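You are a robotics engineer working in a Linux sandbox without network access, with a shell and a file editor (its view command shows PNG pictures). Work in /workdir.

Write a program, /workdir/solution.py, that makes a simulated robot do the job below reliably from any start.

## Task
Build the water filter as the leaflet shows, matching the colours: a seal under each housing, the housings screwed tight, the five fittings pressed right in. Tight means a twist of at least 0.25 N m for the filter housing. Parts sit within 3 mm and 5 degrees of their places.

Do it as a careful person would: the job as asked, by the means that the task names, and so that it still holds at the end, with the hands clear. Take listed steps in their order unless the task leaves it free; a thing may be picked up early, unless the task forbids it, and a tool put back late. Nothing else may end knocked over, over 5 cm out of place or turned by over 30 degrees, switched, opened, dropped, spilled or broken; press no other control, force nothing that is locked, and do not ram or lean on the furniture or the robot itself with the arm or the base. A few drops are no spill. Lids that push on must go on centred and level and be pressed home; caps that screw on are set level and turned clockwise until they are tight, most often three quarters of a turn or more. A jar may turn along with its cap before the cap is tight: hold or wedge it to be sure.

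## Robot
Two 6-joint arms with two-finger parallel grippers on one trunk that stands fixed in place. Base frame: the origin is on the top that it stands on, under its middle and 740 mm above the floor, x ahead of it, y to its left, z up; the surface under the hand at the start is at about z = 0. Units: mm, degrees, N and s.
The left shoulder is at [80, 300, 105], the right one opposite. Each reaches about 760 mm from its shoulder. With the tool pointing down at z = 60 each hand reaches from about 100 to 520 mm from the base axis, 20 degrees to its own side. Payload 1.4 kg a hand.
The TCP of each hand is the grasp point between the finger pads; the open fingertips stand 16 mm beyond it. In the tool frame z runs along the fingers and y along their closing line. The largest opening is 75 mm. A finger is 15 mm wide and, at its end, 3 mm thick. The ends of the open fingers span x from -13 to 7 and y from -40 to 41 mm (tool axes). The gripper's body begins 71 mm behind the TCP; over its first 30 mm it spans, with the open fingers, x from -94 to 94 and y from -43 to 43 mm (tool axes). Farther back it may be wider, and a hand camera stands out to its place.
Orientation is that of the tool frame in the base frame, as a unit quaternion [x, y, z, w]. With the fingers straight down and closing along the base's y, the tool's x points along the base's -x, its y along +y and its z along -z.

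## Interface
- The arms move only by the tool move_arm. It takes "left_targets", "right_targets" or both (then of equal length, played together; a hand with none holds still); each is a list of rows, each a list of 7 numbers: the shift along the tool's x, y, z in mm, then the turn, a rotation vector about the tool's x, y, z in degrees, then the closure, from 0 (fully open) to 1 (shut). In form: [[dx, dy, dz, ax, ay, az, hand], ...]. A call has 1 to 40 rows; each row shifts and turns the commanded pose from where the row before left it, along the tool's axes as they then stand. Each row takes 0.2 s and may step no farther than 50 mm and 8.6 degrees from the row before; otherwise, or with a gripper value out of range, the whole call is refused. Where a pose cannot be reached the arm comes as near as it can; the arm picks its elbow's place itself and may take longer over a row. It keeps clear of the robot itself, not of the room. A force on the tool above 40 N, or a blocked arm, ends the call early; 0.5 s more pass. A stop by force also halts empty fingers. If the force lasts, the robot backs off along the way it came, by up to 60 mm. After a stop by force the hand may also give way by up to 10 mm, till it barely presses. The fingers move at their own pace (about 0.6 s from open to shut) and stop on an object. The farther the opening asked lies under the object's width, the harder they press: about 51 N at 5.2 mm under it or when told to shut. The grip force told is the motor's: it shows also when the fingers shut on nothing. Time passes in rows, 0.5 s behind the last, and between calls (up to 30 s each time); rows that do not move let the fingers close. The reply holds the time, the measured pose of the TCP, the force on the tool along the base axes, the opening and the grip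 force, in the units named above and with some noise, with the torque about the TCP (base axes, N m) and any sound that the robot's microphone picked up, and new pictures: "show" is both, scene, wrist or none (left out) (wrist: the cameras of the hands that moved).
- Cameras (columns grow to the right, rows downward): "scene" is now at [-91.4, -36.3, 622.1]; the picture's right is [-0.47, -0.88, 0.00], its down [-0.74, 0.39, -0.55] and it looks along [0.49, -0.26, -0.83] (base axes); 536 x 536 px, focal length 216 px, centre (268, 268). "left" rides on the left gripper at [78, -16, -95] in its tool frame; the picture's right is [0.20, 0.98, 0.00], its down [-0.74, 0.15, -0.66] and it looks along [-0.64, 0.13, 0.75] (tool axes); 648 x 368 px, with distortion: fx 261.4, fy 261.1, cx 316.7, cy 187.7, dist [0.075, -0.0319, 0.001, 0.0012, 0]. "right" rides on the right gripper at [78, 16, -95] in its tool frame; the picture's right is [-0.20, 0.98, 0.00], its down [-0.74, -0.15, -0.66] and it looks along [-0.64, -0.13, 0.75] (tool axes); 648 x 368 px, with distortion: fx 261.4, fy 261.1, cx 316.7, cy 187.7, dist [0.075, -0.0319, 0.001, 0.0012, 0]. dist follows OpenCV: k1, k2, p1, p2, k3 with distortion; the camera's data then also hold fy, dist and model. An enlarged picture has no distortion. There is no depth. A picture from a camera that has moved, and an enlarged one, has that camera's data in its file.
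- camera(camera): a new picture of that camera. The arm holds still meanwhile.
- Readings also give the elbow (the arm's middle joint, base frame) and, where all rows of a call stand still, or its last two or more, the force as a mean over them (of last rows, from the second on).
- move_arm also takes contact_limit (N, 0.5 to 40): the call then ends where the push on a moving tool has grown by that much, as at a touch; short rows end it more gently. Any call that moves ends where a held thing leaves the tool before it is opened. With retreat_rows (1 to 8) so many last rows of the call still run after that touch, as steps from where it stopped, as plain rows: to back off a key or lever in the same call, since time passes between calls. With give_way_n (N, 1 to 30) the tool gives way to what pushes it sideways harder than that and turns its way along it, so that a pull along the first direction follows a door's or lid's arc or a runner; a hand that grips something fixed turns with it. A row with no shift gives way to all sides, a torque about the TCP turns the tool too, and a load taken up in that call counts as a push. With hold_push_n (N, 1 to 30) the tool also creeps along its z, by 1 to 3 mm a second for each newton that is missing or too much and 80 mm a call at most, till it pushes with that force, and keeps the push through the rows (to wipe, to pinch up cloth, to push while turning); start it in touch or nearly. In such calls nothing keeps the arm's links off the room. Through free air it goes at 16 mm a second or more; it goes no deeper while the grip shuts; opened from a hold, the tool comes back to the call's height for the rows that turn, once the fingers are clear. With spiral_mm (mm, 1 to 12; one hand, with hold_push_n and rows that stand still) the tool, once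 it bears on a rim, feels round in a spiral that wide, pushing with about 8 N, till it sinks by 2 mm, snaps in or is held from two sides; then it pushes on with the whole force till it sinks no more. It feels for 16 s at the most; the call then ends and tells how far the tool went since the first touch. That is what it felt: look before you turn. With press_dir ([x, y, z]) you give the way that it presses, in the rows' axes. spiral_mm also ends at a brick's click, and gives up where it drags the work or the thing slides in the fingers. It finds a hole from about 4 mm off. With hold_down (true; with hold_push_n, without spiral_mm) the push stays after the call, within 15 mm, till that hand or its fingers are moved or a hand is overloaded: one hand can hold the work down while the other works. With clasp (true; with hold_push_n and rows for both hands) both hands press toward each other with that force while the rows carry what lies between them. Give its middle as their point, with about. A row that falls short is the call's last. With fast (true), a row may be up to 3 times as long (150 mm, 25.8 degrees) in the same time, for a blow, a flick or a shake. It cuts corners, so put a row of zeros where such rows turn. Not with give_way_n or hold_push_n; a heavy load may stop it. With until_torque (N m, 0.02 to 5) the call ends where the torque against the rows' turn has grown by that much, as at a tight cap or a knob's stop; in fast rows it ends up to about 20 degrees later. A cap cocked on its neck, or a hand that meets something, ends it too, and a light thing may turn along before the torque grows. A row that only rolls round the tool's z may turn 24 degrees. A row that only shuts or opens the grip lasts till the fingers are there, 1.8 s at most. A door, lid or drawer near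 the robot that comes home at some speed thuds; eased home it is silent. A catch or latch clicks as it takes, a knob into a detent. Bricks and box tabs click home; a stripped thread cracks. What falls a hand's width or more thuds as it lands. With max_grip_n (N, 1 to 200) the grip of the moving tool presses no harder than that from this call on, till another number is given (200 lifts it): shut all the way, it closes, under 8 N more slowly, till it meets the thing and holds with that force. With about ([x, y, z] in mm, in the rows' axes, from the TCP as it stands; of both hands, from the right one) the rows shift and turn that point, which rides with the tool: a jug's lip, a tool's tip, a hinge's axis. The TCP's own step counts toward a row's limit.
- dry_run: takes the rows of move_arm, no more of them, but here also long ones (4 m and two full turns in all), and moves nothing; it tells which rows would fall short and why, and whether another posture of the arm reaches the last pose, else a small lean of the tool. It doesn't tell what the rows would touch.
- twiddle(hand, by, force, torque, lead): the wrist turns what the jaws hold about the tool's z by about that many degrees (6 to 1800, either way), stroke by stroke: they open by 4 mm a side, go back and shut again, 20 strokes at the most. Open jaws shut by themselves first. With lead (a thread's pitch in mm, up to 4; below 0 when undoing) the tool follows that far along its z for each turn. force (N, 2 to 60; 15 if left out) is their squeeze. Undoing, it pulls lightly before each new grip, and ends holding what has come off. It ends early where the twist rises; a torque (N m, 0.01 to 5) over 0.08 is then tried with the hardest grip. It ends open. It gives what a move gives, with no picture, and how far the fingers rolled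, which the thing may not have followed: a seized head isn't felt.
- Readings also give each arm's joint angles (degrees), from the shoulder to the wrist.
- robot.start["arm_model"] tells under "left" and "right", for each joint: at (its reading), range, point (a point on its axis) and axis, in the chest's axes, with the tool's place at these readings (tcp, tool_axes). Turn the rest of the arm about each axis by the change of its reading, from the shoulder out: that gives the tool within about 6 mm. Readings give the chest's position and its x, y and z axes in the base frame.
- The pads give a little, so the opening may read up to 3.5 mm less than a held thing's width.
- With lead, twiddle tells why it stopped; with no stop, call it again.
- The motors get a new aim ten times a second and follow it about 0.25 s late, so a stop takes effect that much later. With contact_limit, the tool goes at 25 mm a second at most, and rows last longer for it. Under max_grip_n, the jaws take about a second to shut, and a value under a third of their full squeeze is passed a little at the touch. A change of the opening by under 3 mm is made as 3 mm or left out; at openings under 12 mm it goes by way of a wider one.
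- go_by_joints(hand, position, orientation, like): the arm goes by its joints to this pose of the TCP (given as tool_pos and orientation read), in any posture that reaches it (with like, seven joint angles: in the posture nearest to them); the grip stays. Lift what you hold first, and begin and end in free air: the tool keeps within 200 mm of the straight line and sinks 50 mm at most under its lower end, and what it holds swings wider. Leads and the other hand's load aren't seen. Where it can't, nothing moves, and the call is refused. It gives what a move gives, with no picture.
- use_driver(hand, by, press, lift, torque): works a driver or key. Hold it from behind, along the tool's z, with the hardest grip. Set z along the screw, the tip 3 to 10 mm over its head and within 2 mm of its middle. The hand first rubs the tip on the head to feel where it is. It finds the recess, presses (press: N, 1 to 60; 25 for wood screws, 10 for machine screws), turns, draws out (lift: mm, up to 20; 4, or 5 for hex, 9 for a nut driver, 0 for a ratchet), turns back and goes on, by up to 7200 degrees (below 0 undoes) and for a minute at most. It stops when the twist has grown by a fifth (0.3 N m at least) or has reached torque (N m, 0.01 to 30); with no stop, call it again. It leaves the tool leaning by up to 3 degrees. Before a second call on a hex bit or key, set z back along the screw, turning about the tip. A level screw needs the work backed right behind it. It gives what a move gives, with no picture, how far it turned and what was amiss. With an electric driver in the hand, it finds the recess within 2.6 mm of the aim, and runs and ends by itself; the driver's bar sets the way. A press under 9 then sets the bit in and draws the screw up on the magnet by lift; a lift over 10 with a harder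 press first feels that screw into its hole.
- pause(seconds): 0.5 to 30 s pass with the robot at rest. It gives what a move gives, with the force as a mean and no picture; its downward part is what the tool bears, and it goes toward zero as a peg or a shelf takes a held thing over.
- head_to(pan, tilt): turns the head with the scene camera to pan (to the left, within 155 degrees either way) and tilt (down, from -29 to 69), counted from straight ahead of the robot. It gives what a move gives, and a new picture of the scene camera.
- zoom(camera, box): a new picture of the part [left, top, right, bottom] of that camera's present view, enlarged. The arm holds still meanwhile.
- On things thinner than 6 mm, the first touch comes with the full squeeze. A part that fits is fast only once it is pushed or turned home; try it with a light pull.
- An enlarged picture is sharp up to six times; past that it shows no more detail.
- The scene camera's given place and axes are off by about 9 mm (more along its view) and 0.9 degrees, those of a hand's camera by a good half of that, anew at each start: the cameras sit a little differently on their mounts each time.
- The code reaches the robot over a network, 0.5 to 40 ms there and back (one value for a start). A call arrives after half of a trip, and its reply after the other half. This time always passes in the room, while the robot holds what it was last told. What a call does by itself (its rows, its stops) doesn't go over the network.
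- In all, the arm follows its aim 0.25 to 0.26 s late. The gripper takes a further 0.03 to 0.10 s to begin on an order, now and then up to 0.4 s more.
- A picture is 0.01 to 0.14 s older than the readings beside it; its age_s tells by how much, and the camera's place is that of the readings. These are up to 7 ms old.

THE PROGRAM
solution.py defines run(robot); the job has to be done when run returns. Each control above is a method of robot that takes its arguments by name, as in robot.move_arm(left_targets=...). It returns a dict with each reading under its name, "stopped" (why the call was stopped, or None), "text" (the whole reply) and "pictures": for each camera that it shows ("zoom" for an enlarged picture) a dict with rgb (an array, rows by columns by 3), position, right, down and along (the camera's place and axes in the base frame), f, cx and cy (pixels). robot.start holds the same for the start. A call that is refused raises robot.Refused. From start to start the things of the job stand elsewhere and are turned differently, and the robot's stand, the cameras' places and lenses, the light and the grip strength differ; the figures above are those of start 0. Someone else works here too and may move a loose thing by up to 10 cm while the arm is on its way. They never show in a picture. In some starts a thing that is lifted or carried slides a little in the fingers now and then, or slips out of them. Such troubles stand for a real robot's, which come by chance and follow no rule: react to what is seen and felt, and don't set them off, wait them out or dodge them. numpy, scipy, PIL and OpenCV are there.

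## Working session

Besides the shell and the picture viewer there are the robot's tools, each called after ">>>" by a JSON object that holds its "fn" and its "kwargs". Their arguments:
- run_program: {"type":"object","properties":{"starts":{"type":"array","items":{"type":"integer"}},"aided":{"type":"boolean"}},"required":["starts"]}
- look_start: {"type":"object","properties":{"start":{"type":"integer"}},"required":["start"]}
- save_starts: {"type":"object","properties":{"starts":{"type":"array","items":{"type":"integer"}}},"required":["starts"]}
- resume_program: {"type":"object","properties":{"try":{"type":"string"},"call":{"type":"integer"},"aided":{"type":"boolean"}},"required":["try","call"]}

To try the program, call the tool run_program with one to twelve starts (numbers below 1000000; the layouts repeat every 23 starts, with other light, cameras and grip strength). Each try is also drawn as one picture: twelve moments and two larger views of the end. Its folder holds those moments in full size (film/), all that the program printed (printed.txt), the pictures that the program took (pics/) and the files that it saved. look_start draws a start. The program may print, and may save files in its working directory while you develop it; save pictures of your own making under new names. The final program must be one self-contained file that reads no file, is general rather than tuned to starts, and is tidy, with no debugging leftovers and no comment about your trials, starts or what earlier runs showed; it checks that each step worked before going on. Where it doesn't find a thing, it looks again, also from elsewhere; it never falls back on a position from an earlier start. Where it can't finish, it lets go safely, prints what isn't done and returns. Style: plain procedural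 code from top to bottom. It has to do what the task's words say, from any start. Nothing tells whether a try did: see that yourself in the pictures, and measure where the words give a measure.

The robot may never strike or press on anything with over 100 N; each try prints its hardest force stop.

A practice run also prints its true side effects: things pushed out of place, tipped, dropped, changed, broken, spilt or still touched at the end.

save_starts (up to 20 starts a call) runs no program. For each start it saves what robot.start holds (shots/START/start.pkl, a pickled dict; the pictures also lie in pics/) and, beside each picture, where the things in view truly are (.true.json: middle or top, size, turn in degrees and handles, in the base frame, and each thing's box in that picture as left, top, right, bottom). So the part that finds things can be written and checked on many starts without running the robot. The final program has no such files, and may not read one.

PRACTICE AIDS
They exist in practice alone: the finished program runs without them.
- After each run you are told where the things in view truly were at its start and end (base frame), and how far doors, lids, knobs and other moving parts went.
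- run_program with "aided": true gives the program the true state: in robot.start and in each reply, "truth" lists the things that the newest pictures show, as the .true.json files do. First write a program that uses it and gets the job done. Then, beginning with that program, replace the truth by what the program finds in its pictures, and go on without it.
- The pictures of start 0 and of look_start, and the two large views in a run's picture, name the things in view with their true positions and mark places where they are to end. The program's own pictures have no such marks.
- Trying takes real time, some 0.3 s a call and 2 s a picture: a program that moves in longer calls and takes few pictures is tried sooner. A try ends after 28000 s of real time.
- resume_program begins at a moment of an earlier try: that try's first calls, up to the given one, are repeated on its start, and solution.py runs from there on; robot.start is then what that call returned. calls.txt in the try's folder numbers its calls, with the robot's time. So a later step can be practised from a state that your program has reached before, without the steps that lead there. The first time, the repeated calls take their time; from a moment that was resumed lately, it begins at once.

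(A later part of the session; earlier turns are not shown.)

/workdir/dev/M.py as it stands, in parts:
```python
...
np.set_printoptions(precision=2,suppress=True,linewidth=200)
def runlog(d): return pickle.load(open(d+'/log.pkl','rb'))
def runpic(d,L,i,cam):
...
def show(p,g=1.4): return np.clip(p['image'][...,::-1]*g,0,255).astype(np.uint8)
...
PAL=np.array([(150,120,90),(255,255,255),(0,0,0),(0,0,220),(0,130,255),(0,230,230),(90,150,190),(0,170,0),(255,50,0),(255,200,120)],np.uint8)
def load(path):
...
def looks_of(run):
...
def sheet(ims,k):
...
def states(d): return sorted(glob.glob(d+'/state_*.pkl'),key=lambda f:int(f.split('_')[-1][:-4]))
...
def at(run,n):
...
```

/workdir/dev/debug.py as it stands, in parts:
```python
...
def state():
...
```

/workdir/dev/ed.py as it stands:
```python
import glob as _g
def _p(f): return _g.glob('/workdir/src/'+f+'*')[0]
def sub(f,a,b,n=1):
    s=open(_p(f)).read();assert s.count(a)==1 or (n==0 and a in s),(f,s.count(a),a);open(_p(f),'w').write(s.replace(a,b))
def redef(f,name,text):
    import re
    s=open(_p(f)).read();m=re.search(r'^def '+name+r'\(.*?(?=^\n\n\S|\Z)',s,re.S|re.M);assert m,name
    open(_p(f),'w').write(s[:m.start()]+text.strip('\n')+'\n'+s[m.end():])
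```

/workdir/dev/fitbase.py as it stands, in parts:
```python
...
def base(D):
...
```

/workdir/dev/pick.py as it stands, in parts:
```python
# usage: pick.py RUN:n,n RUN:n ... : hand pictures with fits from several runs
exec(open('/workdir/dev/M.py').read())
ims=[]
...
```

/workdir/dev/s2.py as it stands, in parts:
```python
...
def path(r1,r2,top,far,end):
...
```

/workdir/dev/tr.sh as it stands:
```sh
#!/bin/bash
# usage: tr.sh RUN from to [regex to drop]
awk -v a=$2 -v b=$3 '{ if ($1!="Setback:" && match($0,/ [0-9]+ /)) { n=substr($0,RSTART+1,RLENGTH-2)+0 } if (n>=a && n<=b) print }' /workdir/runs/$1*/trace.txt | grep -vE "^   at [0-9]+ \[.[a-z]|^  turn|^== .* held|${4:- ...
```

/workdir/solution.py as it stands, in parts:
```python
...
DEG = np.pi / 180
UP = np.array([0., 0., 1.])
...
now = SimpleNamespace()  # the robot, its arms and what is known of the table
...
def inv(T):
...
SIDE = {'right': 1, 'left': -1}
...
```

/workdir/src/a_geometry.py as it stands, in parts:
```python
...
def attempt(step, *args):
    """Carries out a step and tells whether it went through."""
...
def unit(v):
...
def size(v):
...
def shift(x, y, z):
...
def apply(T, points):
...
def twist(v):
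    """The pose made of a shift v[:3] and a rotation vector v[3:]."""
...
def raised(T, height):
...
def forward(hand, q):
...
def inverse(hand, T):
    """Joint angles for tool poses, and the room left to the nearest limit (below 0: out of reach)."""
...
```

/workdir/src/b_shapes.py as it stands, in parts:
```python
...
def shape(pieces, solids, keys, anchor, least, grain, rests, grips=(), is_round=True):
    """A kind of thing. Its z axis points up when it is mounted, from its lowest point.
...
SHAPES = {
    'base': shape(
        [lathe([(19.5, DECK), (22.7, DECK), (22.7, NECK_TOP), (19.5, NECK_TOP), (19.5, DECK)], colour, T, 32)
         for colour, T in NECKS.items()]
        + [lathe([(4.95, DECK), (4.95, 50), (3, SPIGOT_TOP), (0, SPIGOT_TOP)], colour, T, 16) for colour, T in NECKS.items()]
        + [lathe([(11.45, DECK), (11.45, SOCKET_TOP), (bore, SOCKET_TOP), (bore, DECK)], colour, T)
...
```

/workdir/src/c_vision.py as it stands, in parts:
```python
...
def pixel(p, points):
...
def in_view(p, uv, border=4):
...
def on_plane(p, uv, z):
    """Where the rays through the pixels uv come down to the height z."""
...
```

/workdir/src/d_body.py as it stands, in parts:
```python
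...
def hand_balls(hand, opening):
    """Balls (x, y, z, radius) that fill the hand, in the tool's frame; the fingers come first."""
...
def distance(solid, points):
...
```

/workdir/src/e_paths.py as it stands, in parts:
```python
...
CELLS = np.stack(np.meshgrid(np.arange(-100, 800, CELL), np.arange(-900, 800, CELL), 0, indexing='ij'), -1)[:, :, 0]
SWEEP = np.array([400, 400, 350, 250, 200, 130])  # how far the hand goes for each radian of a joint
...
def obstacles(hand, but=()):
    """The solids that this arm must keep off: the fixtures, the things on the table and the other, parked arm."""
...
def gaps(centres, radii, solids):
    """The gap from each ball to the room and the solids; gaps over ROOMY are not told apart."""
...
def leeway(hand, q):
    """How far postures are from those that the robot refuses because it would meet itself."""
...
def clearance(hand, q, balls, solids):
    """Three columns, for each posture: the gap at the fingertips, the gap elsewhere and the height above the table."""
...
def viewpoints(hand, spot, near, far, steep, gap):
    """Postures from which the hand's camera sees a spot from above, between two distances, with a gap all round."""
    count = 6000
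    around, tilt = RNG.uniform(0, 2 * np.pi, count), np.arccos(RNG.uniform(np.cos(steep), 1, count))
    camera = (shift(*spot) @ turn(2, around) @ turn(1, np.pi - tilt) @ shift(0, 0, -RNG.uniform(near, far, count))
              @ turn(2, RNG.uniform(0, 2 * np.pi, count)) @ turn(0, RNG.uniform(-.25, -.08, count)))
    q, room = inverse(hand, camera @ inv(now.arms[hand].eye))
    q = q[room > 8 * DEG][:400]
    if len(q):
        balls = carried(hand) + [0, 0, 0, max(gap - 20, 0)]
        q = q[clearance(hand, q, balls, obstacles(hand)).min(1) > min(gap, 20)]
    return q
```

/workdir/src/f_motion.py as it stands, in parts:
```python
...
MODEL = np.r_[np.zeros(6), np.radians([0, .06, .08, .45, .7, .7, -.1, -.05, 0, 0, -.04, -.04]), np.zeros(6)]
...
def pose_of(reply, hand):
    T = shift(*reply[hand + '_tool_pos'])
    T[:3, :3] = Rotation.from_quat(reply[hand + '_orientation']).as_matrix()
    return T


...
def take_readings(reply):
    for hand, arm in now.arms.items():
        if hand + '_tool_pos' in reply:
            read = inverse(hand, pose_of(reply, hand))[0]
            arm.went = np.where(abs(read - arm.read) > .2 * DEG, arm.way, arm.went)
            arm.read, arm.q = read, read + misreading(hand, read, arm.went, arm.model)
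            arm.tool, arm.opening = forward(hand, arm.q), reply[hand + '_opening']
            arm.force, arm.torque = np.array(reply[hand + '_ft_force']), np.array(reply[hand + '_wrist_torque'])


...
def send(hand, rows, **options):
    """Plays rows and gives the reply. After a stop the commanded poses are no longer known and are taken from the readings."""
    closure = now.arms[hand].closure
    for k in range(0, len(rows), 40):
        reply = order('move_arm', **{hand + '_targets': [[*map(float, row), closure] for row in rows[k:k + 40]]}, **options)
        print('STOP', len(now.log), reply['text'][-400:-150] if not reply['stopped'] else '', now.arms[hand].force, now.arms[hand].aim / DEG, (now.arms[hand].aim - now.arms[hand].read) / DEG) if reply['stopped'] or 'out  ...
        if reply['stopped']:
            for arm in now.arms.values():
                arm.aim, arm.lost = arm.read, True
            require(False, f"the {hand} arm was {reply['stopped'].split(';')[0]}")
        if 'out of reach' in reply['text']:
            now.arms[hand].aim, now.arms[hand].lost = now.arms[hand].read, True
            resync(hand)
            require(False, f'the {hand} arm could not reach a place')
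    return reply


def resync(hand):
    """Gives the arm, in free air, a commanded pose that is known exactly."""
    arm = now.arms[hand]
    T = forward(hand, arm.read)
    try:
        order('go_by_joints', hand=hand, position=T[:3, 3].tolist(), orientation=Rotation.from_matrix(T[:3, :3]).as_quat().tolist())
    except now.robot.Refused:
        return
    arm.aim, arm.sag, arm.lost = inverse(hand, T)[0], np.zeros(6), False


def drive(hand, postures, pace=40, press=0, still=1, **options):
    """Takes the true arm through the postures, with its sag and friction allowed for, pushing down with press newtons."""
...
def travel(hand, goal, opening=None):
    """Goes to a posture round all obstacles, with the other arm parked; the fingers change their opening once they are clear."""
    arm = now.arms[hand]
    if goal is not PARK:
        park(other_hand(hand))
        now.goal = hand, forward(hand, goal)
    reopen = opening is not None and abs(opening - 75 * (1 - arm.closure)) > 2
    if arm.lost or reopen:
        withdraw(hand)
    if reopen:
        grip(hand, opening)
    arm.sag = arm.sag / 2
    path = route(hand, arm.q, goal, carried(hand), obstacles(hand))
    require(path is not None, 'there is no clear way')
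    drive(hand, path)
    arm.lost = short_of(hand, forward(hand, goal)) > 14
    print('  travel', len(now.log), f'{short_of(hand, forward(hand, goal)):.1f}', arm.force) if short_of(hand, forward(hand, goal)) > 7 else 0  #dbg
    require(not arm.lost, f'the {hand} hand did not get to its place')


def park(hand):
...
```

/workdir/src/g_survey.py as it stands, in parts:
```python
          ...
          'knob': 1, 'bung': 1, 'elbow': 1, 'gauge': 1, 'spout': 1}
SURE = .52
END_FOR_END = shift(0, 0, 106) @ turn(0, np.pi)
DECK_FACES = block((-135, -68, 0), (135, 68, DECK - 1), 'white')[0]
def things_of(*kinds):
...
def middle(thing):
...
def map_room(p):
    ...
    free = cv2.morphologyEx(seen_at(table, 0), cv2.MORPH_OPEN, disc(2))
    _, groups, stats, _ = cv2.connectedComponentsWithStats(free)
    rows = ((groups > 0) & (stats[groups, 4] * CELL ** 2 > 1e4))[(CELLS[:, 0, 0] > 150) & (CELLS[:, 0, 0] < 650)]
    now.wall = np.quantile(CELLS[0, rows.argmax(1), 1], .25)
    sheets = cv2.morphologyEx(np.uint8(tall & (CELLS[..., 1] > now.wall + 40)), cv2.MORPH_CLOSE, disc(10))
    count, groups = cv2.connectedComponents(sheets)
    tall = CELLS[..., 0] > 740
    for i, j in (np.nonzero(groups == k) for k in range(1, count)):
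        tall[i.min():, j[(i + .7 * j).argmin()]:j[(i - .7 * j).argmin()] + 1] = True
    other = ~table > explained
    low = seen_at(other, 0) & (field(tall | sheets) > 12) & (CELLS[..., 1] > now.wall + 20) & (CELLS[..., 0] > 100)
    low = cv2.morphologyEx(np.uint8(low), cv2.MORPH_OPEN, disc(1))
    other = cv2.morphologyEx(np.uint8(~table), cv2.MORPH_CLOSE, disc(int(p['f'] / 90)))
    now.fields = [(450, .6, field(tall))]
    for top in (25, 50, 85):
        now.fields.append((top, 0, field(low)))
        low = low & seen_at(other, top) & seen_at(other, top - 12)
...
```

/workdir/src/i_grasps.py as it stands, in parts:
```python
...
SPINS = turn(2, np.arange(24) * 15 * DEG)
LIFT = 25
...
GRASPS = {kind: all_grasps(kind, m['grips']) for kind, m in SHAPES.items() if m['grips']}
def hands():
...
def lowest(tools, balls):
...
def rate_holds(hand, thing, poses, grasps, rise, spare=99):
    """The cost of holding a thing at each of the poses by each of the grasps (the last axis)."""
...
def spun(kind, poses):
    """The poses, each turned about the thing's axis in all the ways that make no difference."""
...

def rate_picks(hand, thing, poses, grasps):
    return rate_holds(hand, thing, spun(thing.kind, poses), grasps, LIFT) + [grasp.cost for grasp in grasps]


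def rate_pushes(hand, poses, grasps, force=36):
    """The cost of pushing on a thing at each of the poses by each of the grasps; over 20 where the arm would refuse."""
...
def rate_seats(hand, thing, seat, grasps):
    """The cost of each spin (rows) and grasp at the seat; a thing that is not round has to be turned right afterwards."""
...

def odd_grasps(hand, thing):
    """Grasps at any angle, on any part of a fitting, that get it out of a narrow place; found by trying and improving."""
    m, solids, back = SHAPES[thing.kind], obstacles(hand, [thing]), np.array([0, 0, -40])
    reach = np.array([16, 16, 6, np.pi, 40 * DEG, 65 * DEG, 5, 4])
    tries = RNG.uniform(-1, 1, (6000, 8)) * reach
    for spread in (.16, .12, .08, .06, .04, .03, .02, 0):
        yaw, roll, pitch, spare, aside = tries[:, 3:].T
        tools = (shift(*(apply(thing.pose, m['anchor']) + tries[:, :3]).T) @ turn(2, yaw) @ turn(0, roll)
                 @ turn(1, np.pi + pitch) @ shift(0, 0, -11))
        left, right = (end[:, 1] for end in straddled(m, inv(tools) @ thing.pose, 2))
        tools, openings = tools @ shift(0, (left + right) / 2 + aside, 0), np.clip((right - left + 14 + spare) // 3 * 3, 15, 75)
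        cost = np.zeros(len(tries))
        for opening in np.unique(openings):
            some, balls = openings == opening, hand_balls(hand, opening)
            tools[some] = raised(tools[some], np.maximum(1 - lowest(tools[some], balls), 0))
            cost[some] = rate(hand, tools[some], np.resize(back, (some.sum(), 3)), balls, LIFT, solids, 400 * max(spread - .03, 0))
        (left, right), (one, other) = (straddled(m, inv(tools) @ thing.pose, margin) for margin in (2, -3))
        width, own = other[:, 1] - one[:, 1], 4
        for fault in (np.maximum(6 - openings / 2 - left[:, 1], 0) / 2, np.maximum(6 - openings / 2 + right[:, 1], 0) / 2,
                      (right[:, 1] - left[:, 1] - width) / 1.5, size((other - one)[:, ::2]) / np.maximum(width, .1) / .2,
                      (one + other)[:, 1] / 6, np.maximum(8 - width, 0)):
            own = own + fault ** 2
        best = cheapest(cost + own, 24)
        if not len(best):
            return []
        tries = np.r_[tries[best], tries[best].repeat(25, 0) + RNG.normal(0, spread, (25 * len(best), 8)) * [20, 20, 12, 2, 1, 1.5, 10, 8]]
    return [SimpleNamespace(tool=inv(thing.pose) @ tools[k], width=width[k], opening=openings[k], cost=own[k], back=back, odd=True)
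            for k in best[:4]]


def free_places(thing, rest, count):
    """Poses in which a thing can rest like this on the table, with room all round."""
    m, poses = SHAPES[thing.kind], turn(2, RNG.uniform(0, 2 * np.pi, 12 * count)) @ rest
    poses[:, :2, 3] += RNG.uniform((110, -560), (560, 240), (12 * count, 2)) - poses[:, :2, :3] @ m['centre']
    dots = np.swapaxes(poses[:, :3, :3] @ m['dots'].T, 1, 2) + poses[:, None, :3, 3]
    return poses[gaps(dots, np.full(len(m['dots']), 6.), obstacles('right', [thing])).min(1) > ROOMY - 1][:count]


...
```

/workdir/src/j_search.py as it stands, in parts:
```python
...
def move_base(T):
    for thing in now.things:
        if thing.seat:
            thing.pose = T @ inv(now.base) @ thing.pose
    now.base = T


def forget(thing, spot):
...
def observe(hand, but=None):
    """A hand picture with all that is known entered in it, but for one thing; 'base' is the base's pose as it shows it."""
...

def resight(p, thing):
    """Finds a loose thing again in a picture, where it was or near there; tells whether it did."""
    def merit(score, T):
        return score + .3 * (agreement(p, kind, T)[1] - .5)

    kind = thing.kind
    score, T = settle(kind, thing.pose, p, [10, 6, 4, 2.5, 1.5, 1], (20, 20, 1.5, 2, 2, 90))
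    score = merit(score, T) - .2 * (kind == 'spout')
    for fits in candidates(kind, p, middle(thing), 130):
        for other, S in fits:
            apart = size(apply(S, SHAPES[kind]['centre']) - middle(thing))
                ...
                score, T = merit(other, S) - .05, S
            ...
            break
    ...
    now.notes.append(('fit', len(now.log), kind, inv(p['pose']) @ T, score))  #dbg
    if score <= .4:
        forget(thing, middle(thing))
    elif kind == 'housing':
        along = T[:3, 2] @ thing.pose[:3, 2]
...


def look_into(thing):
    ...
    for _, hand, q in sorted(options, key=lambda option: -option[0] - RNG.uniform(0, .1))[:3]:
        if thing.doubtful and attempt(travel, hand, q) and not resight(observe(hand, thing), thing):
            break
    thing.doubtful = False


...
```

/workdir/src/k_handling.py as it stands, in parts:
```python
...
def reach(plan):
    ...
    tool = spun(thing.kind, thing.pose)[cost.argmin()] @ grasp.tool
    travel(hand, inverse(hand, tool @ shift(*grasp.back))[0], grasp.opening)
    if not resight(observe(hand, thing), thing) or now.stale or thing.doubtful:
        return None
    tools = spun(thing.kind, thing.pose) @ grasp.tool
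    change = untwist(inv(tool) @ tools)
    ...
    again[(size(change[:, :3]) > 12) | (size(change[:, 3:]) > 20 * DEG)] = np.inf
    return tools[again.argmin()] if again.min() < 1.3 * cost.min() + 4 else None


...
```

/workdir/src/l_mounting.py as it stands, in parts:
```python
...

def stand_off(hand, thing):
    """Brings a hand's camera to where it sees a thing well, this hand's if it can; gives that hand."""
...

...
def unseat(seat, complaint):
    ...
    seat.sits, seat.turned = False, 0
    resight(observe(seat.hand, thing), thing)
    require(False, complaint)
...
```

```bash
cd /workdir && cat > /tmp/t.py <<'E'
exec(open('/workdir/dev/M.py').read())
import re,collections
seen=collections.defaultdict(list)
for d in sorted(glob.glob('/workdir/runs/043*')):
    log,notes=pickle.load(open(d+'/log.pkl','rb'))
    for i,(n,a,r) in enumerate(log):
        if n in('camera','zoom','head_to'): continue
        for l in r['text'].split('\n'):
            if not re.match(r'(time_s|left_|right_|chest|head pan|(left|right) joints allow)',l): seen[re.sub(r'-?\d+\.?\d*','#',l).replace('left','X').replace('right','X')[:170]].append(f'{d[-2:]}:{i+1}')
for k,v in seen.items(): print(len(v),k,v[:6])
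# where the commanded pose drifts
for d in sorted(glob.glob('/workdir/runs/043*')):
    log,notes=pickle.load(open(d+'/log.pkl','rb'));cmd={};state={h:0 for h in SIDE};out=[]
    for i,(n,a,r) in enumerate(log):
        for h in SIDE:
            if n=='go_by_joints' and a['hand']==h: cmd[h]=shift(*a['position']);cmd[h][:3,:3]=Rotation.from_quat(a['orientation']).as_matrix();state[h]=0
            rows=a.get(h+'_targets',[]);path=[]
            for row in rows: cmd[h]=cmd[h]@twist(np.array(row[:6])*[1,1,1,DEG,DEG,DEG]);path.append(cmd[h])
            if n=='move_arm' and r['stopped']: cmd[h]=pose_of(r,h)
            elif len(rows)>8 and len(rows)<40 and size(np.array(r[h+'_ft_force']))<4:
                q=inverse(h,pose_of(r,h))[0];lag=(inverse(h,cmd[h])[0]-q)/DEG;bad=abs(lag[:3]).max()>2.0
                if bad and not state[h]:
                    Q,room=inverse(h,np.array(path));load(states(d)[0]);now.arms[h].model=0*MODEL
                    out.append(f'{i+1}{h[0]} {size(cmd[h][:3,3]-pose_of(r,h)[:3,3]):.0f}mm lee {leeway(h,Q).min():.0f} room {room.min()/DEG:.0f}')
                state[h]=bad
    print(d[-2:],out[:7])
E
python /tmp/t.py
```

```text
1 X hand out of reach, approached as far as the arm can: row # (row #: the arm can't take that pose from this posture; short by # mm and # degrees) ['23:451']
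1864 stops so far: # ['23:714', '23:716', '23:717', '23:719', '23:720', '23:721']
11 stopped in row # (X hand): the arm was blocked; the commanded pose is now the measured one ['23:714', '25:1023', '25:1032', '25:1043', '25:1053', '25:1064']
18 heard: snap ['23:732', '23:769', '23:841', '23:881', '23:986', '25:745']
1 X hand out of reach, approached as far as the arm can: row # (row #: the arm would meet the robot's body; short by # mm and # degrees) ['25:570']
34 stops so far: #, the hardest at # N ['25:1103', '25:1104', '25:1105', '25:1106', '25:1107', '25:1108']
1 stopped in row # (X hand): the force on the tool passed its limit at # N (the readings are from after the stop); the commanded pose is now the measured one ['25:1103']
4 stopped in row # (X hand): the held thing X the tool; the commanded pose is now the measured one ['30:99', '31:123', '32:345', '34:450']
2 the X forearm leant on something, up to # N ['31:27', '34:171']
2 heard: thud ['31:123', '32:345']
1187 hardest press of base, trunk or arm so far: # N ['34:171', '34:173', '34:175', '34:176', '34:177', '34:179']
1 stopped in row # (X hand): the arm was blocked (forearm on something outside); the commanded pose is now the measured one ['34:171']
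23 ['635r 13mm lee 169 room 22', '647r 12mm lee 167 room 11', '665r 10mm lee 163 room 20', '674r 13mm lee 167 room 24']
24 ['4l 6mm lee 103 room 3', '216r 7mm lee 146 room 3', '334r 12mm lee 104 room 4', '351l 9mm lee 61 room 3', '476r 3mm lee 178 room 19']
25 ['33l 3mm lee 74 room 12', '570l 9mm lee 7 room 9', '695r 6mm lee 40 room 2', '727r 3mm lee 31 room 13', '730r 4mm lee 32 room 13', '752r 4mm lee 25 room 6', '758r 3mm lee 27 room 15']
26 ['437r 6mm lee 147 room 3', '1077r 6mm lee 21 room 3', '1234r 4mm lee 27 room 22', '1249r 10mm lee 19 room 17', '1278r 10mm lee 34 room 12', '1315r 6mm lee 39 room 3']
27 ['553l 6mm lee 141 room 14', '783l 6mm lee 92 room 18']
28 ['542r 6mm lee 133 room 3', '563r 11mm lee 71 room 46', '572r 9mm lee 117 room 13', '595r 11mm lee 122 room 3', '635r 8mm lee 141 room 37', '644r 9mm lee 114 room 12', '750r 11mm lee 43 room 6']
29 ['319l 16mm lee 36 room 19', '337l 20mm lee 135 room 9', '366l 17mm lee 169 room 26', '410l 5mm lee 157 room 17', '433l 10mm lee 55 room 3', '581r 5mm lee 113 room 3', '592r 4mm lee 143 room 25']
30 ['328l 9mm lee 147 room 2', '359r 4mm lee 163 room 2', '372r 5mm lee 163 room 2', '439r 6mm lee 31 room 4', '450r 11mm lee 24 room 40', '467r 7mm lee 36 room 19', '470r 12mm lee 23 room 21']
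31 ['160r 5mm lee 124 room 3', '192l 4mm lee 147 room 2', '209l 6mm lee 147 room 2', '229l 8mm lee 89 room 2', '249l 5mm lee 147 room 2', '254r 7mm lee 128 room 6', '284l 6mm lee 147 room 2']
32 ['198r 7mm lee 92 room 3']
33 []
34 ['858r 11mm lee 42 room 3', '908r 7mm lee 142 room 8', '928r 9mm lee 128 room 12', '972r 7mm lee 164 room 16', '989r 7mm lee 172 room 15', '1012r 6mm lee 170 room 16', '1176r 7mm lee 49 room 3']
```

```bash
cd /workdir && cat > /tmp/ed5.py <<'E'
exec(open('/workdir/dev/ed.py').read())
sub('f','''    drive(hand, path)
    arm.lost =''','''    drive(hand, path)
    if size((arm.q - goal) * SWEEP) > 11 and size(arm.force) < 7:
        print('  drift', len(now.log), (arm.q - goal) / DEG)  #dbg
        resync(hand)
        drive(hand, [goal], 12)
    arm.lost =''')
E
python /tmp/ed5.py; cat > /tmp/t.py <<'E'
exec(open('/workdir/dev/M.py').read())
d='/workdir/runs/043_start29';at('043_start29',867)
log,notes=pickle.load(open(d+'/log.pkl','rb'));looks={n[2]:n for n in notes if n[0]=='look'}
def P(n):
    x=looks[n];r=x[8];return dict(pose=x[3],f=r['f'],centre=np.array([r['cx'],r['cy']])-.5)
planes=[]
for n,pts in ((723,[(225,104),(640,237)]),(863,[(866-648,444-368),(1225-648,735-368)])):
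    p=P(n);uv=np.array(pts,float);print(on_plane(p,uv[:1],0),p['pose'][:3,3])
    rays=np.c_[(uv-p['centre'])/p['f'],np.ones(2)]@p['pose'][:3,:3].T;nrm=unit(np.cross(*rays));planes.append((nrm,nrm@p['pose'][:3,3]))
for z in (0,50,100,150): print(z,np.linalg.solve([planes[0][0],planes[1][0],UP],[planes[0][1],planes[1][1],z]))
im=cv2.imread(d+'/film/08_1826s.png');print(im.shape)
sc=now.scene;raw=cv2.imread(sorted(glob.glob(d+'/pics/*_scene.png'))[-1]);r=[l for l in log if l[0]=='camera'][0]
big=PAL[sc['label']]
f=now.fields[0][2];edge=CELLS[(f>0)&(f<5)]
for z in (0,100,200):
    for u in pixel(sc,apply(inv(sc['pose']),edge+[.6*z,0,z])): cv2.circle(big,tuple(u.astype(int).tolist()),2,(0,0,255),-1)
u,v=pixel(sc,apply(inv(sc['pose']),(585,-366,10))).astype(int);v0=max(v-330,0)
a=big[v0:v0+480,u-300:u+300];cv2.imwrite('/tmp/a.png',np.hstack([a,cv2.resize(im,(int(im.shape[1]*len(a)/im.shape[0]),len(a)))]))
E
python /tmp/t.py
```

```text
[[ 545.23 -326.37    0.  ]] [ 564.58 -252.45  146.85]
[[ 546.94 -327.76    0.  ]] [ 557.37 -251.06  119.07]
0 [ 547.37 -328.38    0.  ]
50 [ 561.26 -310.08   50.  ]
100 [ 575.16 -291.77  100.  ]
150 [ 589.05 -273.46  150.  ]
(400, 640, 3)
```

View /tmp/a.png

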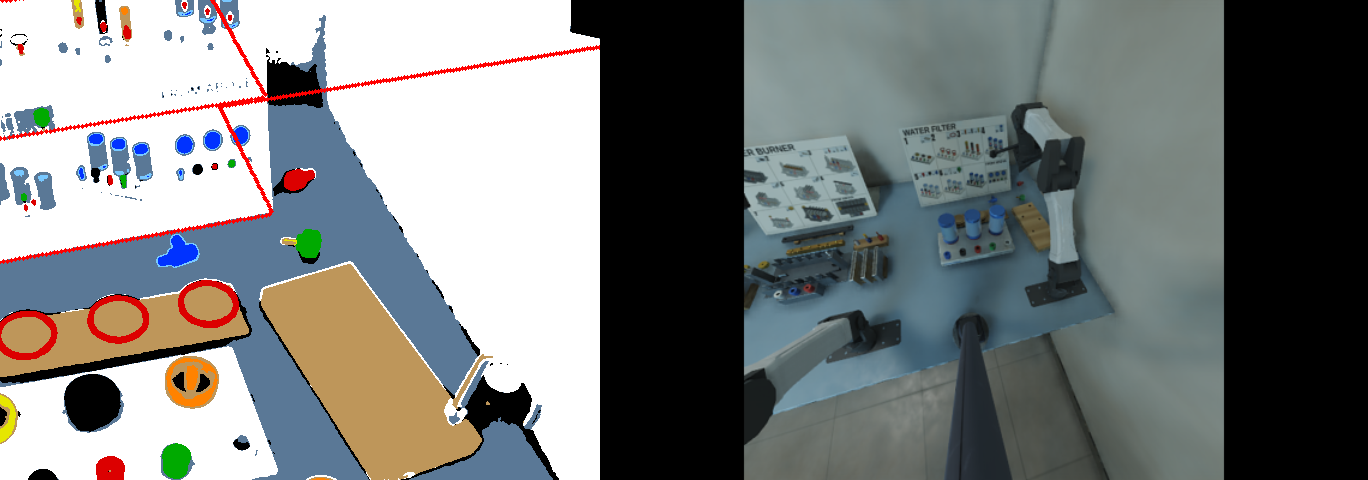

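```bash
cd /workdir && cat runs/043*/trace.txt | awk '$1=="seen"{k=$3; if(k=="yellow"||k=="orange")k="cart"; b=int($4*10); if(b<3)b=3; if(b>8)b=8; h[k" "b]++; K[k]=1} END{for(k in K){printf "%s:",k; for(b=3;b<=8;b++) printf " %d",h[k" "b]; print ""}}'; dev/tr.sh 043_start34 924 1130 'travel|held|  at |grip' | cut -c1-120 | head -26; dev/tr.sh 043_start31 111 175 'travel|search' | cut -c1-120 | head -20
```

```text
gauge: 1 1 0 3 2 3
bung: 12 5 1 6 9 25
spout: 2 8 13 15 5 1
knob: 0 0 1 2 1 4
elbow: 0 3 6 8 33 90
cart: 0 1 0 4 6 13
seal: 1 3 1 0 9 26
black: 0 0 1 1 1 7
housing: 2 6 16 23 30 75
 measured 924 0.82 base 0.55 [ -0. -0.1 -0.1 0.4 -0. -132.9]
== 924 mounted gauge cpu 227 t 1938
== 924 done gauge cpu 227 t 1938
PLAN 925 elbow 52.2 right [ 391.1 -411.6 8.9] relay odd [-0.5 -0.8 0.2] [35.8 18.2 6.7] [ 0 0 -40]
 seen 929 elbow 0.74 0.93 [ 389.2 -415.5 7.5] [-1.9 -4. -1.4] [ 0.7 -0.7 -0. ]
PLAN 930 elbow 56.8 right [ 389.2 -415.5 7.5] relay odd [-0.5 -0.8 0.3] [35.6 15.9 7.7] [ 0 0 -40]
 seen 934 elbow 0.77 0.95 [ 389.1 -415.8 6.3] [-0.1 -0.3 -1.1] [ 0.7 -0.7 -0. ]
PLAN 935 elbow 57.4 right [ 389.1 -415.8 6.3] relay odd [-0.2 -0.9 0.2] [28. 25.7 8.5] [ 0 0 -40]
 seen 937 elbow 0.70 0.95 [ 390.3 -415.6 6.1] [ 1.2 0.2 -0.2] [ 0.7 -0.7 -0. ]
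 LAY 944 45.1 [125.1 -59.7 8.9] [ 1. -0.2 0. ]
 seen 950 elbow 0.81 0.96 [146.8 -63.5 9.1] [ 1.4 -0.6 0.2] [ 0.9 -0.4 -0. ]
PLAN 951 elbow 52.4 right [146.8 -63.5 9.1] relay [0.9 0. 0.3] [-29.1 7.6 1.9] [ 0 0 -28]
 seen 955 elbow 0.84 0.94 [145.8 -61.7 10.3] [-1. 1.8 1.2] [ 0.9 -0.4 0. ]
 LAY 961 45.3 [ 503.3 -168.3 8.9] [0.2 1. 0. ]
 BASE MOVED 964 0.53 [-0. -5.1 -3.1 0.1 -0.2 -0.3]
 seen 968 elbow 0.58 0.89 [ 507.7 -143. 8.3] [ 1. 5.1 -0.6] [ 0.2 1. -0. ]
PLAN 969 elbow 49.7 right [ 507.7 -143. 8.3] relay [-0.9 0. 0.5] [26.8 -7.6 -3. ] [ 0 0 -33]
 seen 973 elbow 0.52 0.86 [ 505.3 -148.7 6.3] [-2.4 -5.7 -2.1] [ 0.2 1. -0. ]
PLAN 974 elbow 48.7 right [ 505.3 -148.7 6.3] relay odd [0. 1. 0.1] [ -8.3 -20.8 13.4] [ 0 0 -40]
 seen 978 elbow 0.93 0.98 [ 504. -144.5 5.1] [-1.3 4.3 -1.1] [ 0.2 1. -0. ]
PLAN 979 elbow 50.1 right [ 504. -144.5 5.1] relay odd [0.9 0.2 0.3] [-34.1 1. 4.7] [ 0 0 -40]
 seen 982 elbow 0.90 0.96 [ 506.3 -143.6 4.3] [ 2.3 0.9 -0.8] [ 0.2 1. -0. ]
PLAN 983 elbow 50.5 right [ 506.3 -143.6 4.3] relay odd [0.9 0.2 0.3] [-35.1 1. 4.3] [ 0 0 -40]
 seen 985 elbow 0.92 0.96 [ 505.8 -144.3 3.7] [-0.4 -0.7 -0.6] [ 0.2 1. -0. ]
PLAN 986 elbow 51.9 right [ 505.8 -144.3 3.7] relay odd [0.9 0.2 0.3] [-36.8 0.2 5.7] [ 0 0 -40]
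 seen 988 elbow 0.95 0.96 [ 505.4 -143.5 3.8] [-0.4 0.8 0.1] [ 0.2 1. -0. ]
 measured 111 0.80 base 0.76 [-1.1 1.2 1.7 -0.1 -0.1 6.5]
== 111 mounted seal cpu 120 t 328
== 111 done seal cpu 120 t 328
PLAN 112 seal -0.0 right [418.1 -21.3 18.4] [-0. 0. -1.] [ 0. 26. 18.] [ 0 0 -28]
 BASE MOVED 114 0.75 [-5.1 3.2 -1.5 0.9 -0.2 0.2]
 seen 114 seal 0.87 0.97 [417.3 -23.2 16.4] [-0.8 -1.9 -2. ] [ 0. -0. 1.]
 at 118 [1.2 0.1 0.5] [-0.2 0.4 1.1]
 grip 120 5.0 4.7 [0.3 1.5 4. ] [1.9 0.7 6.9]
 held 122 0.68 [3.3 0.5 1.1] 2.1 5.0
SEAT 122 seal 0.0 0
STOP 123 [-1.5 1.6 -1. ] [ 39.5 -9.3 35.2 68.3 -0.1 -68.2] [ 3.7 3.9 17.4 -0.7 -2.6 -14.8]
Setback: the right arm was stopped in row 33 (right hand): the held thing left the tool
 held 124 0.09 [-1.4 0.3 0.2] 2.2 0.4
Setback: the seal has slipped out
 found gauge 0.60 [ 373. -414.2 18.4] [ 0. -0. 1.]
 BASE MOVED 143 0.79 [ 2.7 4. -2.5 0.3 0.2 -0.2]
 BASE MOVED 156 0.56 [-1.3 -4.5 -0.5 0. -0.1 -0.1]
Setback: no seal is to be found
```

```bash
cd /workdir && cat > /tmp/t.py <<'E'
exec(open('/workdir/dev/M.py').read())
at('043_start34',924);now.seats.pop(0) if now.seats[0].kind!='elbow' else 0;seat=now.seats[0];thing=things_of('elbow')[0];G=GRASPS['elbow']
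print(now.base[:2,3],np.degrees(np.arctan2(now.base[1,0],now.base[0,0])),(now.base@seat.pose)[:3,3],now.wall,[(t.kind,middle(t).round(0).tolist()) for t in now.things if t.kind in('rack','board','spout','knob','elbow')],[a.usable for a in now.arms.values()])
for h in hands():
    c=rate_seats(h,thing,seat,G);k=np.argsort(c.min(0))
    def above(g): return [round(lowest(rest@g.tool,hand_balls('right',g.opening)).max(),1) for rest in SHAPES['elbow']['rests']]
    print(h,[(round(c[:,j].min(),1),c[:,j].argmin()*15,G[j].width,round(np.degrees(np.arctan2(inv(G[j].tool)[0,2]+inv(G[j].tool)[1,2],-inv(G[j].tool)[2,2]))),above(G[j])) for j in k[:3]])
    ok=[j for j in k if max(above(G[j]))>.5];print('  pickable',[(round(c[:,j].min(),1),c[:,j].argmin()*15,inv(G[j].tool)[:3,2].round(1).tolist()) for j in ok[:4]])
print(sorted({(round(np.degrees(np.arctan2(inv(g.tool)[0,2],-inv(g.tool)[2,2]))),g.width) for g in G if max(above(g))>.5}))
E
python /tmp/t.py | sed -E 's/np.(float|int)64//g'; grep -h "^SEAT" runs/04[0-3]*/trace.txt | awk '$3=="elbow"||$3=="bung"||$3=="gauge"||$3=="knob"||$3=="spout"{a[$3]=a[$3]" "$4"/"$5} END{for(k in a) print k,a[k]}'
```

```text
[ 272.85 -115.8 ] 86.67861421691859 [ 311.96 -226.25   32.8 ] -440.0 [('rack', [375.0, -325.0, 13.0]), ('board', [420.0, -93.0, 2.0]), ('knob', [562.0, -381.0, 15.0]), ('elbow', [391.0, -412.0, 9.0]), ('spout', [289.0, -355.0, 36.0])] [True, True]
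right [((1.0), (0), 33, 0, [(-92.1), (-87.1)]), ((1.0), (0), 33, 0, [(-92.1), (-87.1)]), ((1.0), (0), 33, 0, [(-92.1), (-87.1)])]
  pickable [((23.8), (330), [-0.9, 0.0, -0.5]), ((42.0), (315), [-0.9, 0.0, -0.3]), ((44.1), (315), [-0.9, 0.0, -0.3]), ((inf), (0), [-0.9, 0.0, 0.5])]
left [((10.1), (0), 33, -40, [(-142.7), (-24.6)]), ((10.1), (0), 33, -40, [(-144.4), (-23.0)]), ((10.1), (345), 33, -45, [(-146.6), (-14.1)])]
  pickable [((16.1), (330), [-0.9, 0.0, -0.5]), ((18.7), (150), [-0.9, 0.0, -0.5]), ((39.4), (150), [-0.9, 0.0, -0.3]), ((40.8), (150), [-0.9, 0.0, -0.3])]
[(-120, 33), (-110, 33), (-100, 33), (-90, 33), (-80, 33), (-70, 33), (-60, 33), (45, 33), (50, 33), (60, 33), (70, 33), (80, 33), (90, 33), (100, 33), (110, 33), (120, 33)]
gauge  4.9/150 9.7/150 1.5/105 0.2/240 0.7/225
bung  9.7/30 9.5/45 6.2/225 8.2/150 8.5/150
spout  0.1/0 4.8/285 8.1/285 9.7/165 8.3/150 6.1/285 9.1/285 7.8/120 6.6/135
knob  1.3/255 1.4/255 6.4/15 6.8/30 6.2/15
elbow  16.3/345 15.9/345 17.7/345 8.4/225 7.5/270 14.1/330 14.6/330 14.3/330
```

```bash
cd /workdir && cat > /tmp/t.py <<'E'
exec(open('/workdir/dev/M.py').read())
at('043_start34',924);now.seats.pop(0) if now.seats[0].kind!='elbow' else 0;seat=now.seats[0];thing=things_of('elbow')[0];G=GRASPS['elbow']
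rests=SHAPES['elbow']['rests']
for h in hands():
    c=rate_seats(h,thing,seat,G)
    for r,rest in enumerate(rests):
        ok=[j for j in np.argsort(c.min(0)) if lowest(rest@G[j].tool,hand_balls('right',G[j].opening))>.5][:2]
        pl=free_places(thing,rest,300)
        for j in ok:
            g=G[j];s=c[:,j].argmin();pose=raised(now.base@seat.pose,seat.short)@SPINS[s];q,room=inverse(h,pose@g.tool)
            pk=np.sort(rate_picks(h,thing,pl,[g])[:,0,0])
            print(h,r,f'{c[s,j]:.1f}',s*15,inv(g.tool)[:3,2].round(1),'gaps',clearance(h,q[None],hand_balls(h,42),obstacles(h,[thing]))[0].round(0),f'room {room/DEG:.0f} push {rate_pushes(h,pose,[g])[0]:.1f} {rate_pushes(h,pose,[g],9)[0]:.1f}','picks',pk[[0,5,20]].round(1),len(pl))
# lean 45..60 grips, spin by spin
for h in hands():
    for lean in (45,60,-60):
        js=[j for j,g in enumerate(G) if g.width==33 and abs(np.degrees(np.arctan2(inv(g.tool)[0,2],-inv(g.tool)[2,2]))-lean)<1]
        g=G[js[-1]];out=[]
        for s in range(0,24):
            pose=raised(now.base@seat.pose,seat.short)@SPINS[s];q,room=inverse(h,pose@g.tool)
            if room>0: out.append(f'{np.degrees(np.arctan2(*(pose@g.tool)[1::-1,2])):.0f}:r{room/DEG:.0f},g{clearance(h,q[None],hand_balls(h,42),obstacles(h,[thing]))[0].min():.0f}')
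        print(h,lean,' '.join(out))
E
python /tmp/t.py | sed 's/  */ /g'
```

```text
right 0 23.8 330 [-0.9 0. -0.5] gaps [11. 10. 31.] room 24 push 25.5 0.3 picks [11.4 inf inf] 185
right 0 42.0 315 [-0.9 0. -0.3] gaps [11. 1. 7.] room 8 push 28.3 0.5 picks [ 5.6 36.4 inf] 185
right 1 inf 0 [-0.9 0. -0.3] gaps [ 10. -16. 7.] room -42 push 28.6 20.5 picks [3.5 inf inf] 213
right 1 inf 0 [-0.9 0. 0.5] gaps [ 3. -47. -80.] room -63 push 30.6 20.7 picks [ 1.4 1.9 13.1] 213
left 0 18.7 150 [-0.9 0. -0.5] gaps [ 5. 10. 31.] room 23 push 8.2 0.5 picks [12.6 inf inf] 211
left 0 39.4 150 [-0.9 0. -0.3] gaps [-0. 3. 7.] room 14 push 9.3 0.6 picks [ 2.4 25.4 inf] 211
left 1 16.1 330 [-0.9 0. -0.5] gaps [ 5. 10. 31.] room 23 push 7.8 0.5 picks [19.7 inf inf] 202
left 1 57.2 330 [-0.9 0. -0.3] gaps [-0. 3. 7.] room 14 push 8.9 0.6 picks [4.7 inf inf] 202
right 45 87:r29,g-6 102:r17,g5 117:r7,g10 -93:r2,g-9 -78:r11,g-34 -63:r21,g-42 -48:r33,g-39 -33:r23,g-28 57:r9,g-26 72:r31,g-34
right 60 87:r23,g-25 102:r9,g-17 -78:r2,g-25 -63:r15,g-62 -48:r22,g-39 -33:r18,g-29 57:r13,g-22 72:r19,g-27
right -60 -48:r18,g-32 -33:r20,g-35 -18:r23,g-32 -3:r15,g-27 12:r11,g-37 27:r11,g-28 42:r15,g-15 57:r24,g-4 72:r18,g4 87:r8,g-16
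left 45 -123:r6,g-10 -3:r9,g-36
left 60 -123:r1,g-14 -3:r6,g-38
left -60 -93:r46,g-4 -78:r62,g-8 -63:r76,g-32 -48:r61,g-26 -33:r45,g-35 -18:r32,g-32 -3:r22,g-27 -123:r23,g5 -108:r33,g2
```

```bash
cd /workdir && cat > /tmp/ed6.py <<'E'
exec(open('/workdir/dev/ed.py').read())
sub('g',"tall[i.min():, j[(i + .7 * j).argmin()]:j[(i - .7 * j).argmin()] + 1] = True","tall[i.min():, max(j[(i + .7 * j).argmin()] - 2, 0):j[(i - .7 * j).argmin()] + 3] = True")
sub('e','''        q = q[clearance(hand, q, balls, obstacles(hand)).min(1) > min(gap, 20)]
    return q
''','''        q = q[clearance(hand, q, balls, obstacles(hand)).min(1) > min(gap, 20)]
    if len(q):
        rays = (forward(hand, q) @ now.arms[hand].eye)[:, None, :3, 3] - spot
        sights = spot + unit(rays) * np.arange(45, near, 15)[:, None]
        solids = [solid for solid in obstacles(hand) if distance(solid, np.array(spot)) > 0]
        q = q[gaps(sights, np.full(sights.shape[1], 8.), solids).min(1) > 0]
    return q
''')
sub('j','''def resight(p, thing):
    """Finds a loose thing again in a picture, where it was or near there; tells whether it did."""''','''def resight(p, thing, enough):
    """Finds a loose thing again in a picture, where it was or near there; tells whether it did so with enough of a score."""''')
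sub('j','''    if score <= .4:
        forget(thing, middle(thing))
    elif kind == 'housing':''','''    if score > enough and kind == 'housing':''')
sub('j','''    else:
        thing.pose = T
    return score > .4
''','''    elif score > enough:
        thing.pose = T
    return score > enough


def stand_off(hand, thing):
    """Brings a hand's camera to where it sees a thing well, this hand's if it can; gives that hand."""
    near = 120 + SHAPES[thing.kind]['reach'] / 2
    for far, steep in ((near + 110, 55), (near + 200, 75)):
        for viewer in sorted(hands(), key=lambda other: other != hand):
            choice = viewpoints(viewer, middle(thing), near, far, steep * DEG, 25)
            if len(choice) and attempt(travel, viewer, choice[abs(size((choice - now.arms[viewer].q) * SWEEP) - 160).argmin()]):
                return viewer
    return hand


def relocate(hand, thing):
    """Finds a loose thing again from here or else from nearby, or gives it up for lost; tells whether it was found."""
    if resight(observe(hand, thing), thing, CLEAR - .12 * (thing.kind == 'spout')):
        return True
    if resight(observe(stand_off(hand, thing), thing), thing, .42):
        return True
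    forget(thing, middle(thing))
    return False
''')
sub('j',"and not resight(observe(hand, thing), thing):\n            break","and not relocate(hand, thing):\n            break")
sub('g',"SURE = .52\n","SURE, CLEAR = .52, .58  # the scores at which a thing counts as found, and as found again\n")
redef('l','stand_off','')
s=open('/workdir/src/l_mounting.py').read().replace('\n\n\n\n\n\n','\n\n\n').replace('\n\n\n\n\n','\n\n\n');open('/workdir/src/l_mounting.py','w').write(s)
sub('l',"resight(observe(seat.hand, thing), thing)","relocate(seat.hand, thing)")
sub('k','''    travel(hand, inverse(hand, tool @ shift(*grasp.back))[0], grasp.opening)
    if not resight(observe(hand, thing), thing) or now.stale or thing.doubtful:
        return None
''','''    approach = inverse(hand, tool @ shift(*grasp.back))[0]
    travel(hand, approach, grasp.opening)
    if not relocate(hand, thing) or now.stale or thing.doubtful:
        return None
''')
sub('k','''    return tools[again.argmin()] if again.min() < 1.3 * cost.min() + 4 else None
''','''    if again.min() > 1.3 * cost.min() + 4:
        return None
    if size(now.arms[hand].q - approach) > .1:
        travel(hand, inverse(hand, tools[again.argmin()] @ shift(*grasp.back))[0])
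    return tools[again.argmin()]
''')
sub('k',"resight(observe(hand, thing), thing)","relocate(hand, thing)",0)
sub('i','''def rate_picks(hand, thing, poses, grasps):
    return rate_holds(hand, thing, spun(thing.kind, poses), grasps, LIFT) + [grasp.cost for grasp in grasps]
''','''def afloat(kind, poses):
    """The poses, raised where a thing appears to be sunk in the table; the hand that saw it there has that much more room."""
    return raised(poses, np.maximum(-(poses[..., 2, :3] @ SHAPES[kind]['fine'].T).min(-1) - poses[..., 2, 3], 0))


def rate_picks(hand, thing, poses, grasps):
    return rate_holds(hand, thing, spun(thing.kind, afloat(thing.kind, poses)), grasps, LIFT) + [grasp.cost for grasp in grasps]
''')
s=open('/workdir/src/i_grasps.py').read();a=s.index('def odd_grasps');b=s.index('def free_places')
t=s[a:b].replace('thing.pose','pose').replace("    reach = np.array([16, 16, 6, np.pi, 40 * DEG, 65 * DEG, 5, 4])","    pose, reach = afloat(thing.kind, thing.pose), np.array([16, 16, 6, np.pi, 40 * DEG, 65 * DEG, 5, 4])")
open('/workdir/src/i_grasps.py','w').write(s[:a]+t+s[b:])
E
python /tmp/ed6.py; grep -n "resight" src/*.py | cut -c1-120; for d in runs/03[0-9]* runs/04[0-3]*; do [ -f $d/trace.txt ] && grep -q "prepared" $d/trace.txt && echo -n "$(basename $d):$(grep prepared $d/trace.txt | cut -d' ' -f2) "; done; echo; grep "found seal\|seen.*seal\|  at \|grip" runs/043_start30/trace.txt | sed -n 10,26p | sed 's/  */ /g' | cut -c1-110; cat > /tmp/t.py <<'E'
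exec(open('/workdir/dev/M.py').read())
ims=[]
for run,n0,spot in (('043_start31',124,(293,-137,28)),('043_start30',125,None)):
    d=glob.glob('/workdir/runs/'+run+'*')[0]
    got=0
    for p in looks_of(run):
        if p['n']<=n0: continue
        if spot is None:
            if got<2 and 130<p['n']<160: ims.append(cv2.resize(show(p,1.2),None,fx=.7,fy=.7));got+=1
        elif in_view(p,pixel(p,apply(inv(p['pose']),spot)),60) and got<4: ims.append(cv2.resize(show(p,1.2),None,fx=.7,fy=.7));got+=1;print(p['n'])
        if p['n']>260: break
sheet(ims,3)
E
python /tmp/t.py
```

```text
src/j_search.py:76:def resight(p, thing, enough):
src/j_search.py:115:    if resight(observe(hand, thing), thing, CLEAR - .12 * (thing.kind == 'spout')):
src/j_search.py:117:    if resight(observe(stand_off(hand, thing), thing), thing, .42):
030_start15:47 030_start22:46 030_start9:49 036_start0:45 036_start13:55 043_start23:46 043_start24:56 043_start25:56 043_start26:48 043_start27:67 043_start28:62 043_start29:52 043_start30:48 043_start31:71 043_start32:65 043_start33:31 043_start34:47 
 seen 94 seal 0.72 0.93 [467.7 8.9 17.4] [ 0.7 -1.4 -1. ] [-0. 0. 1.]
 at 96 [-1. 1.3 2.4] [6.4 7.7 1.9]
 grip 98 4.7 4.7 [-1.7 -0.1 3.4] [2. 2.5 3.3]
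 at 99 ['complete', 'mount', 'bring', 'fetch', 'pick', 'drive', 'send']
 at 100 ['check_hold']
 found seal 0.64 [462.5 12.5 18.7] [-0. 0. 1.]
 seen 137 seal 0.50 0.79 [463.8 9.9 19.8] [ 1.3 -2.6 1.1] [-0. 0. 1.]
 at 139 [ 1.3 -0.6 1.3] [4.2 3.2 0.1]
 grip 141 0.0 4.7 [-1.9 -5.2 9.4] [-2.1 -0.9 -0.8]
 at 143 ['complete', 'mount', 'bring', 'fetch', 'pick']
 seen 147 seal 0.44 0.73 [464.1 7.6 19.9] [ 0.3 -2.2 0.1] [-0.1 0. 1. ]
 at 150 [ 0.4 0.1 -2.4] [0.1 0.5 1.3]
 grip 152 0.4 4.7 [-0.9 1.3 9.4] [3.1 3.5 1.7]
 at 154 ['complete', 'mount', 'bring', 'fetch', 'pick']
 seen 157 seal 0.48 0.76 [460.7 2.6 20.2] [-3.4 -5.1 0.3] [-0.1 0. 1. ]
 at 160 [0.6 0.7 3.6] [ 0.9 1.1 -0.2]
 grip 162 0.0 4.7 [-4.9 2.5 9.4] [2.7 0.3 0.7]
149
151
164
174
```

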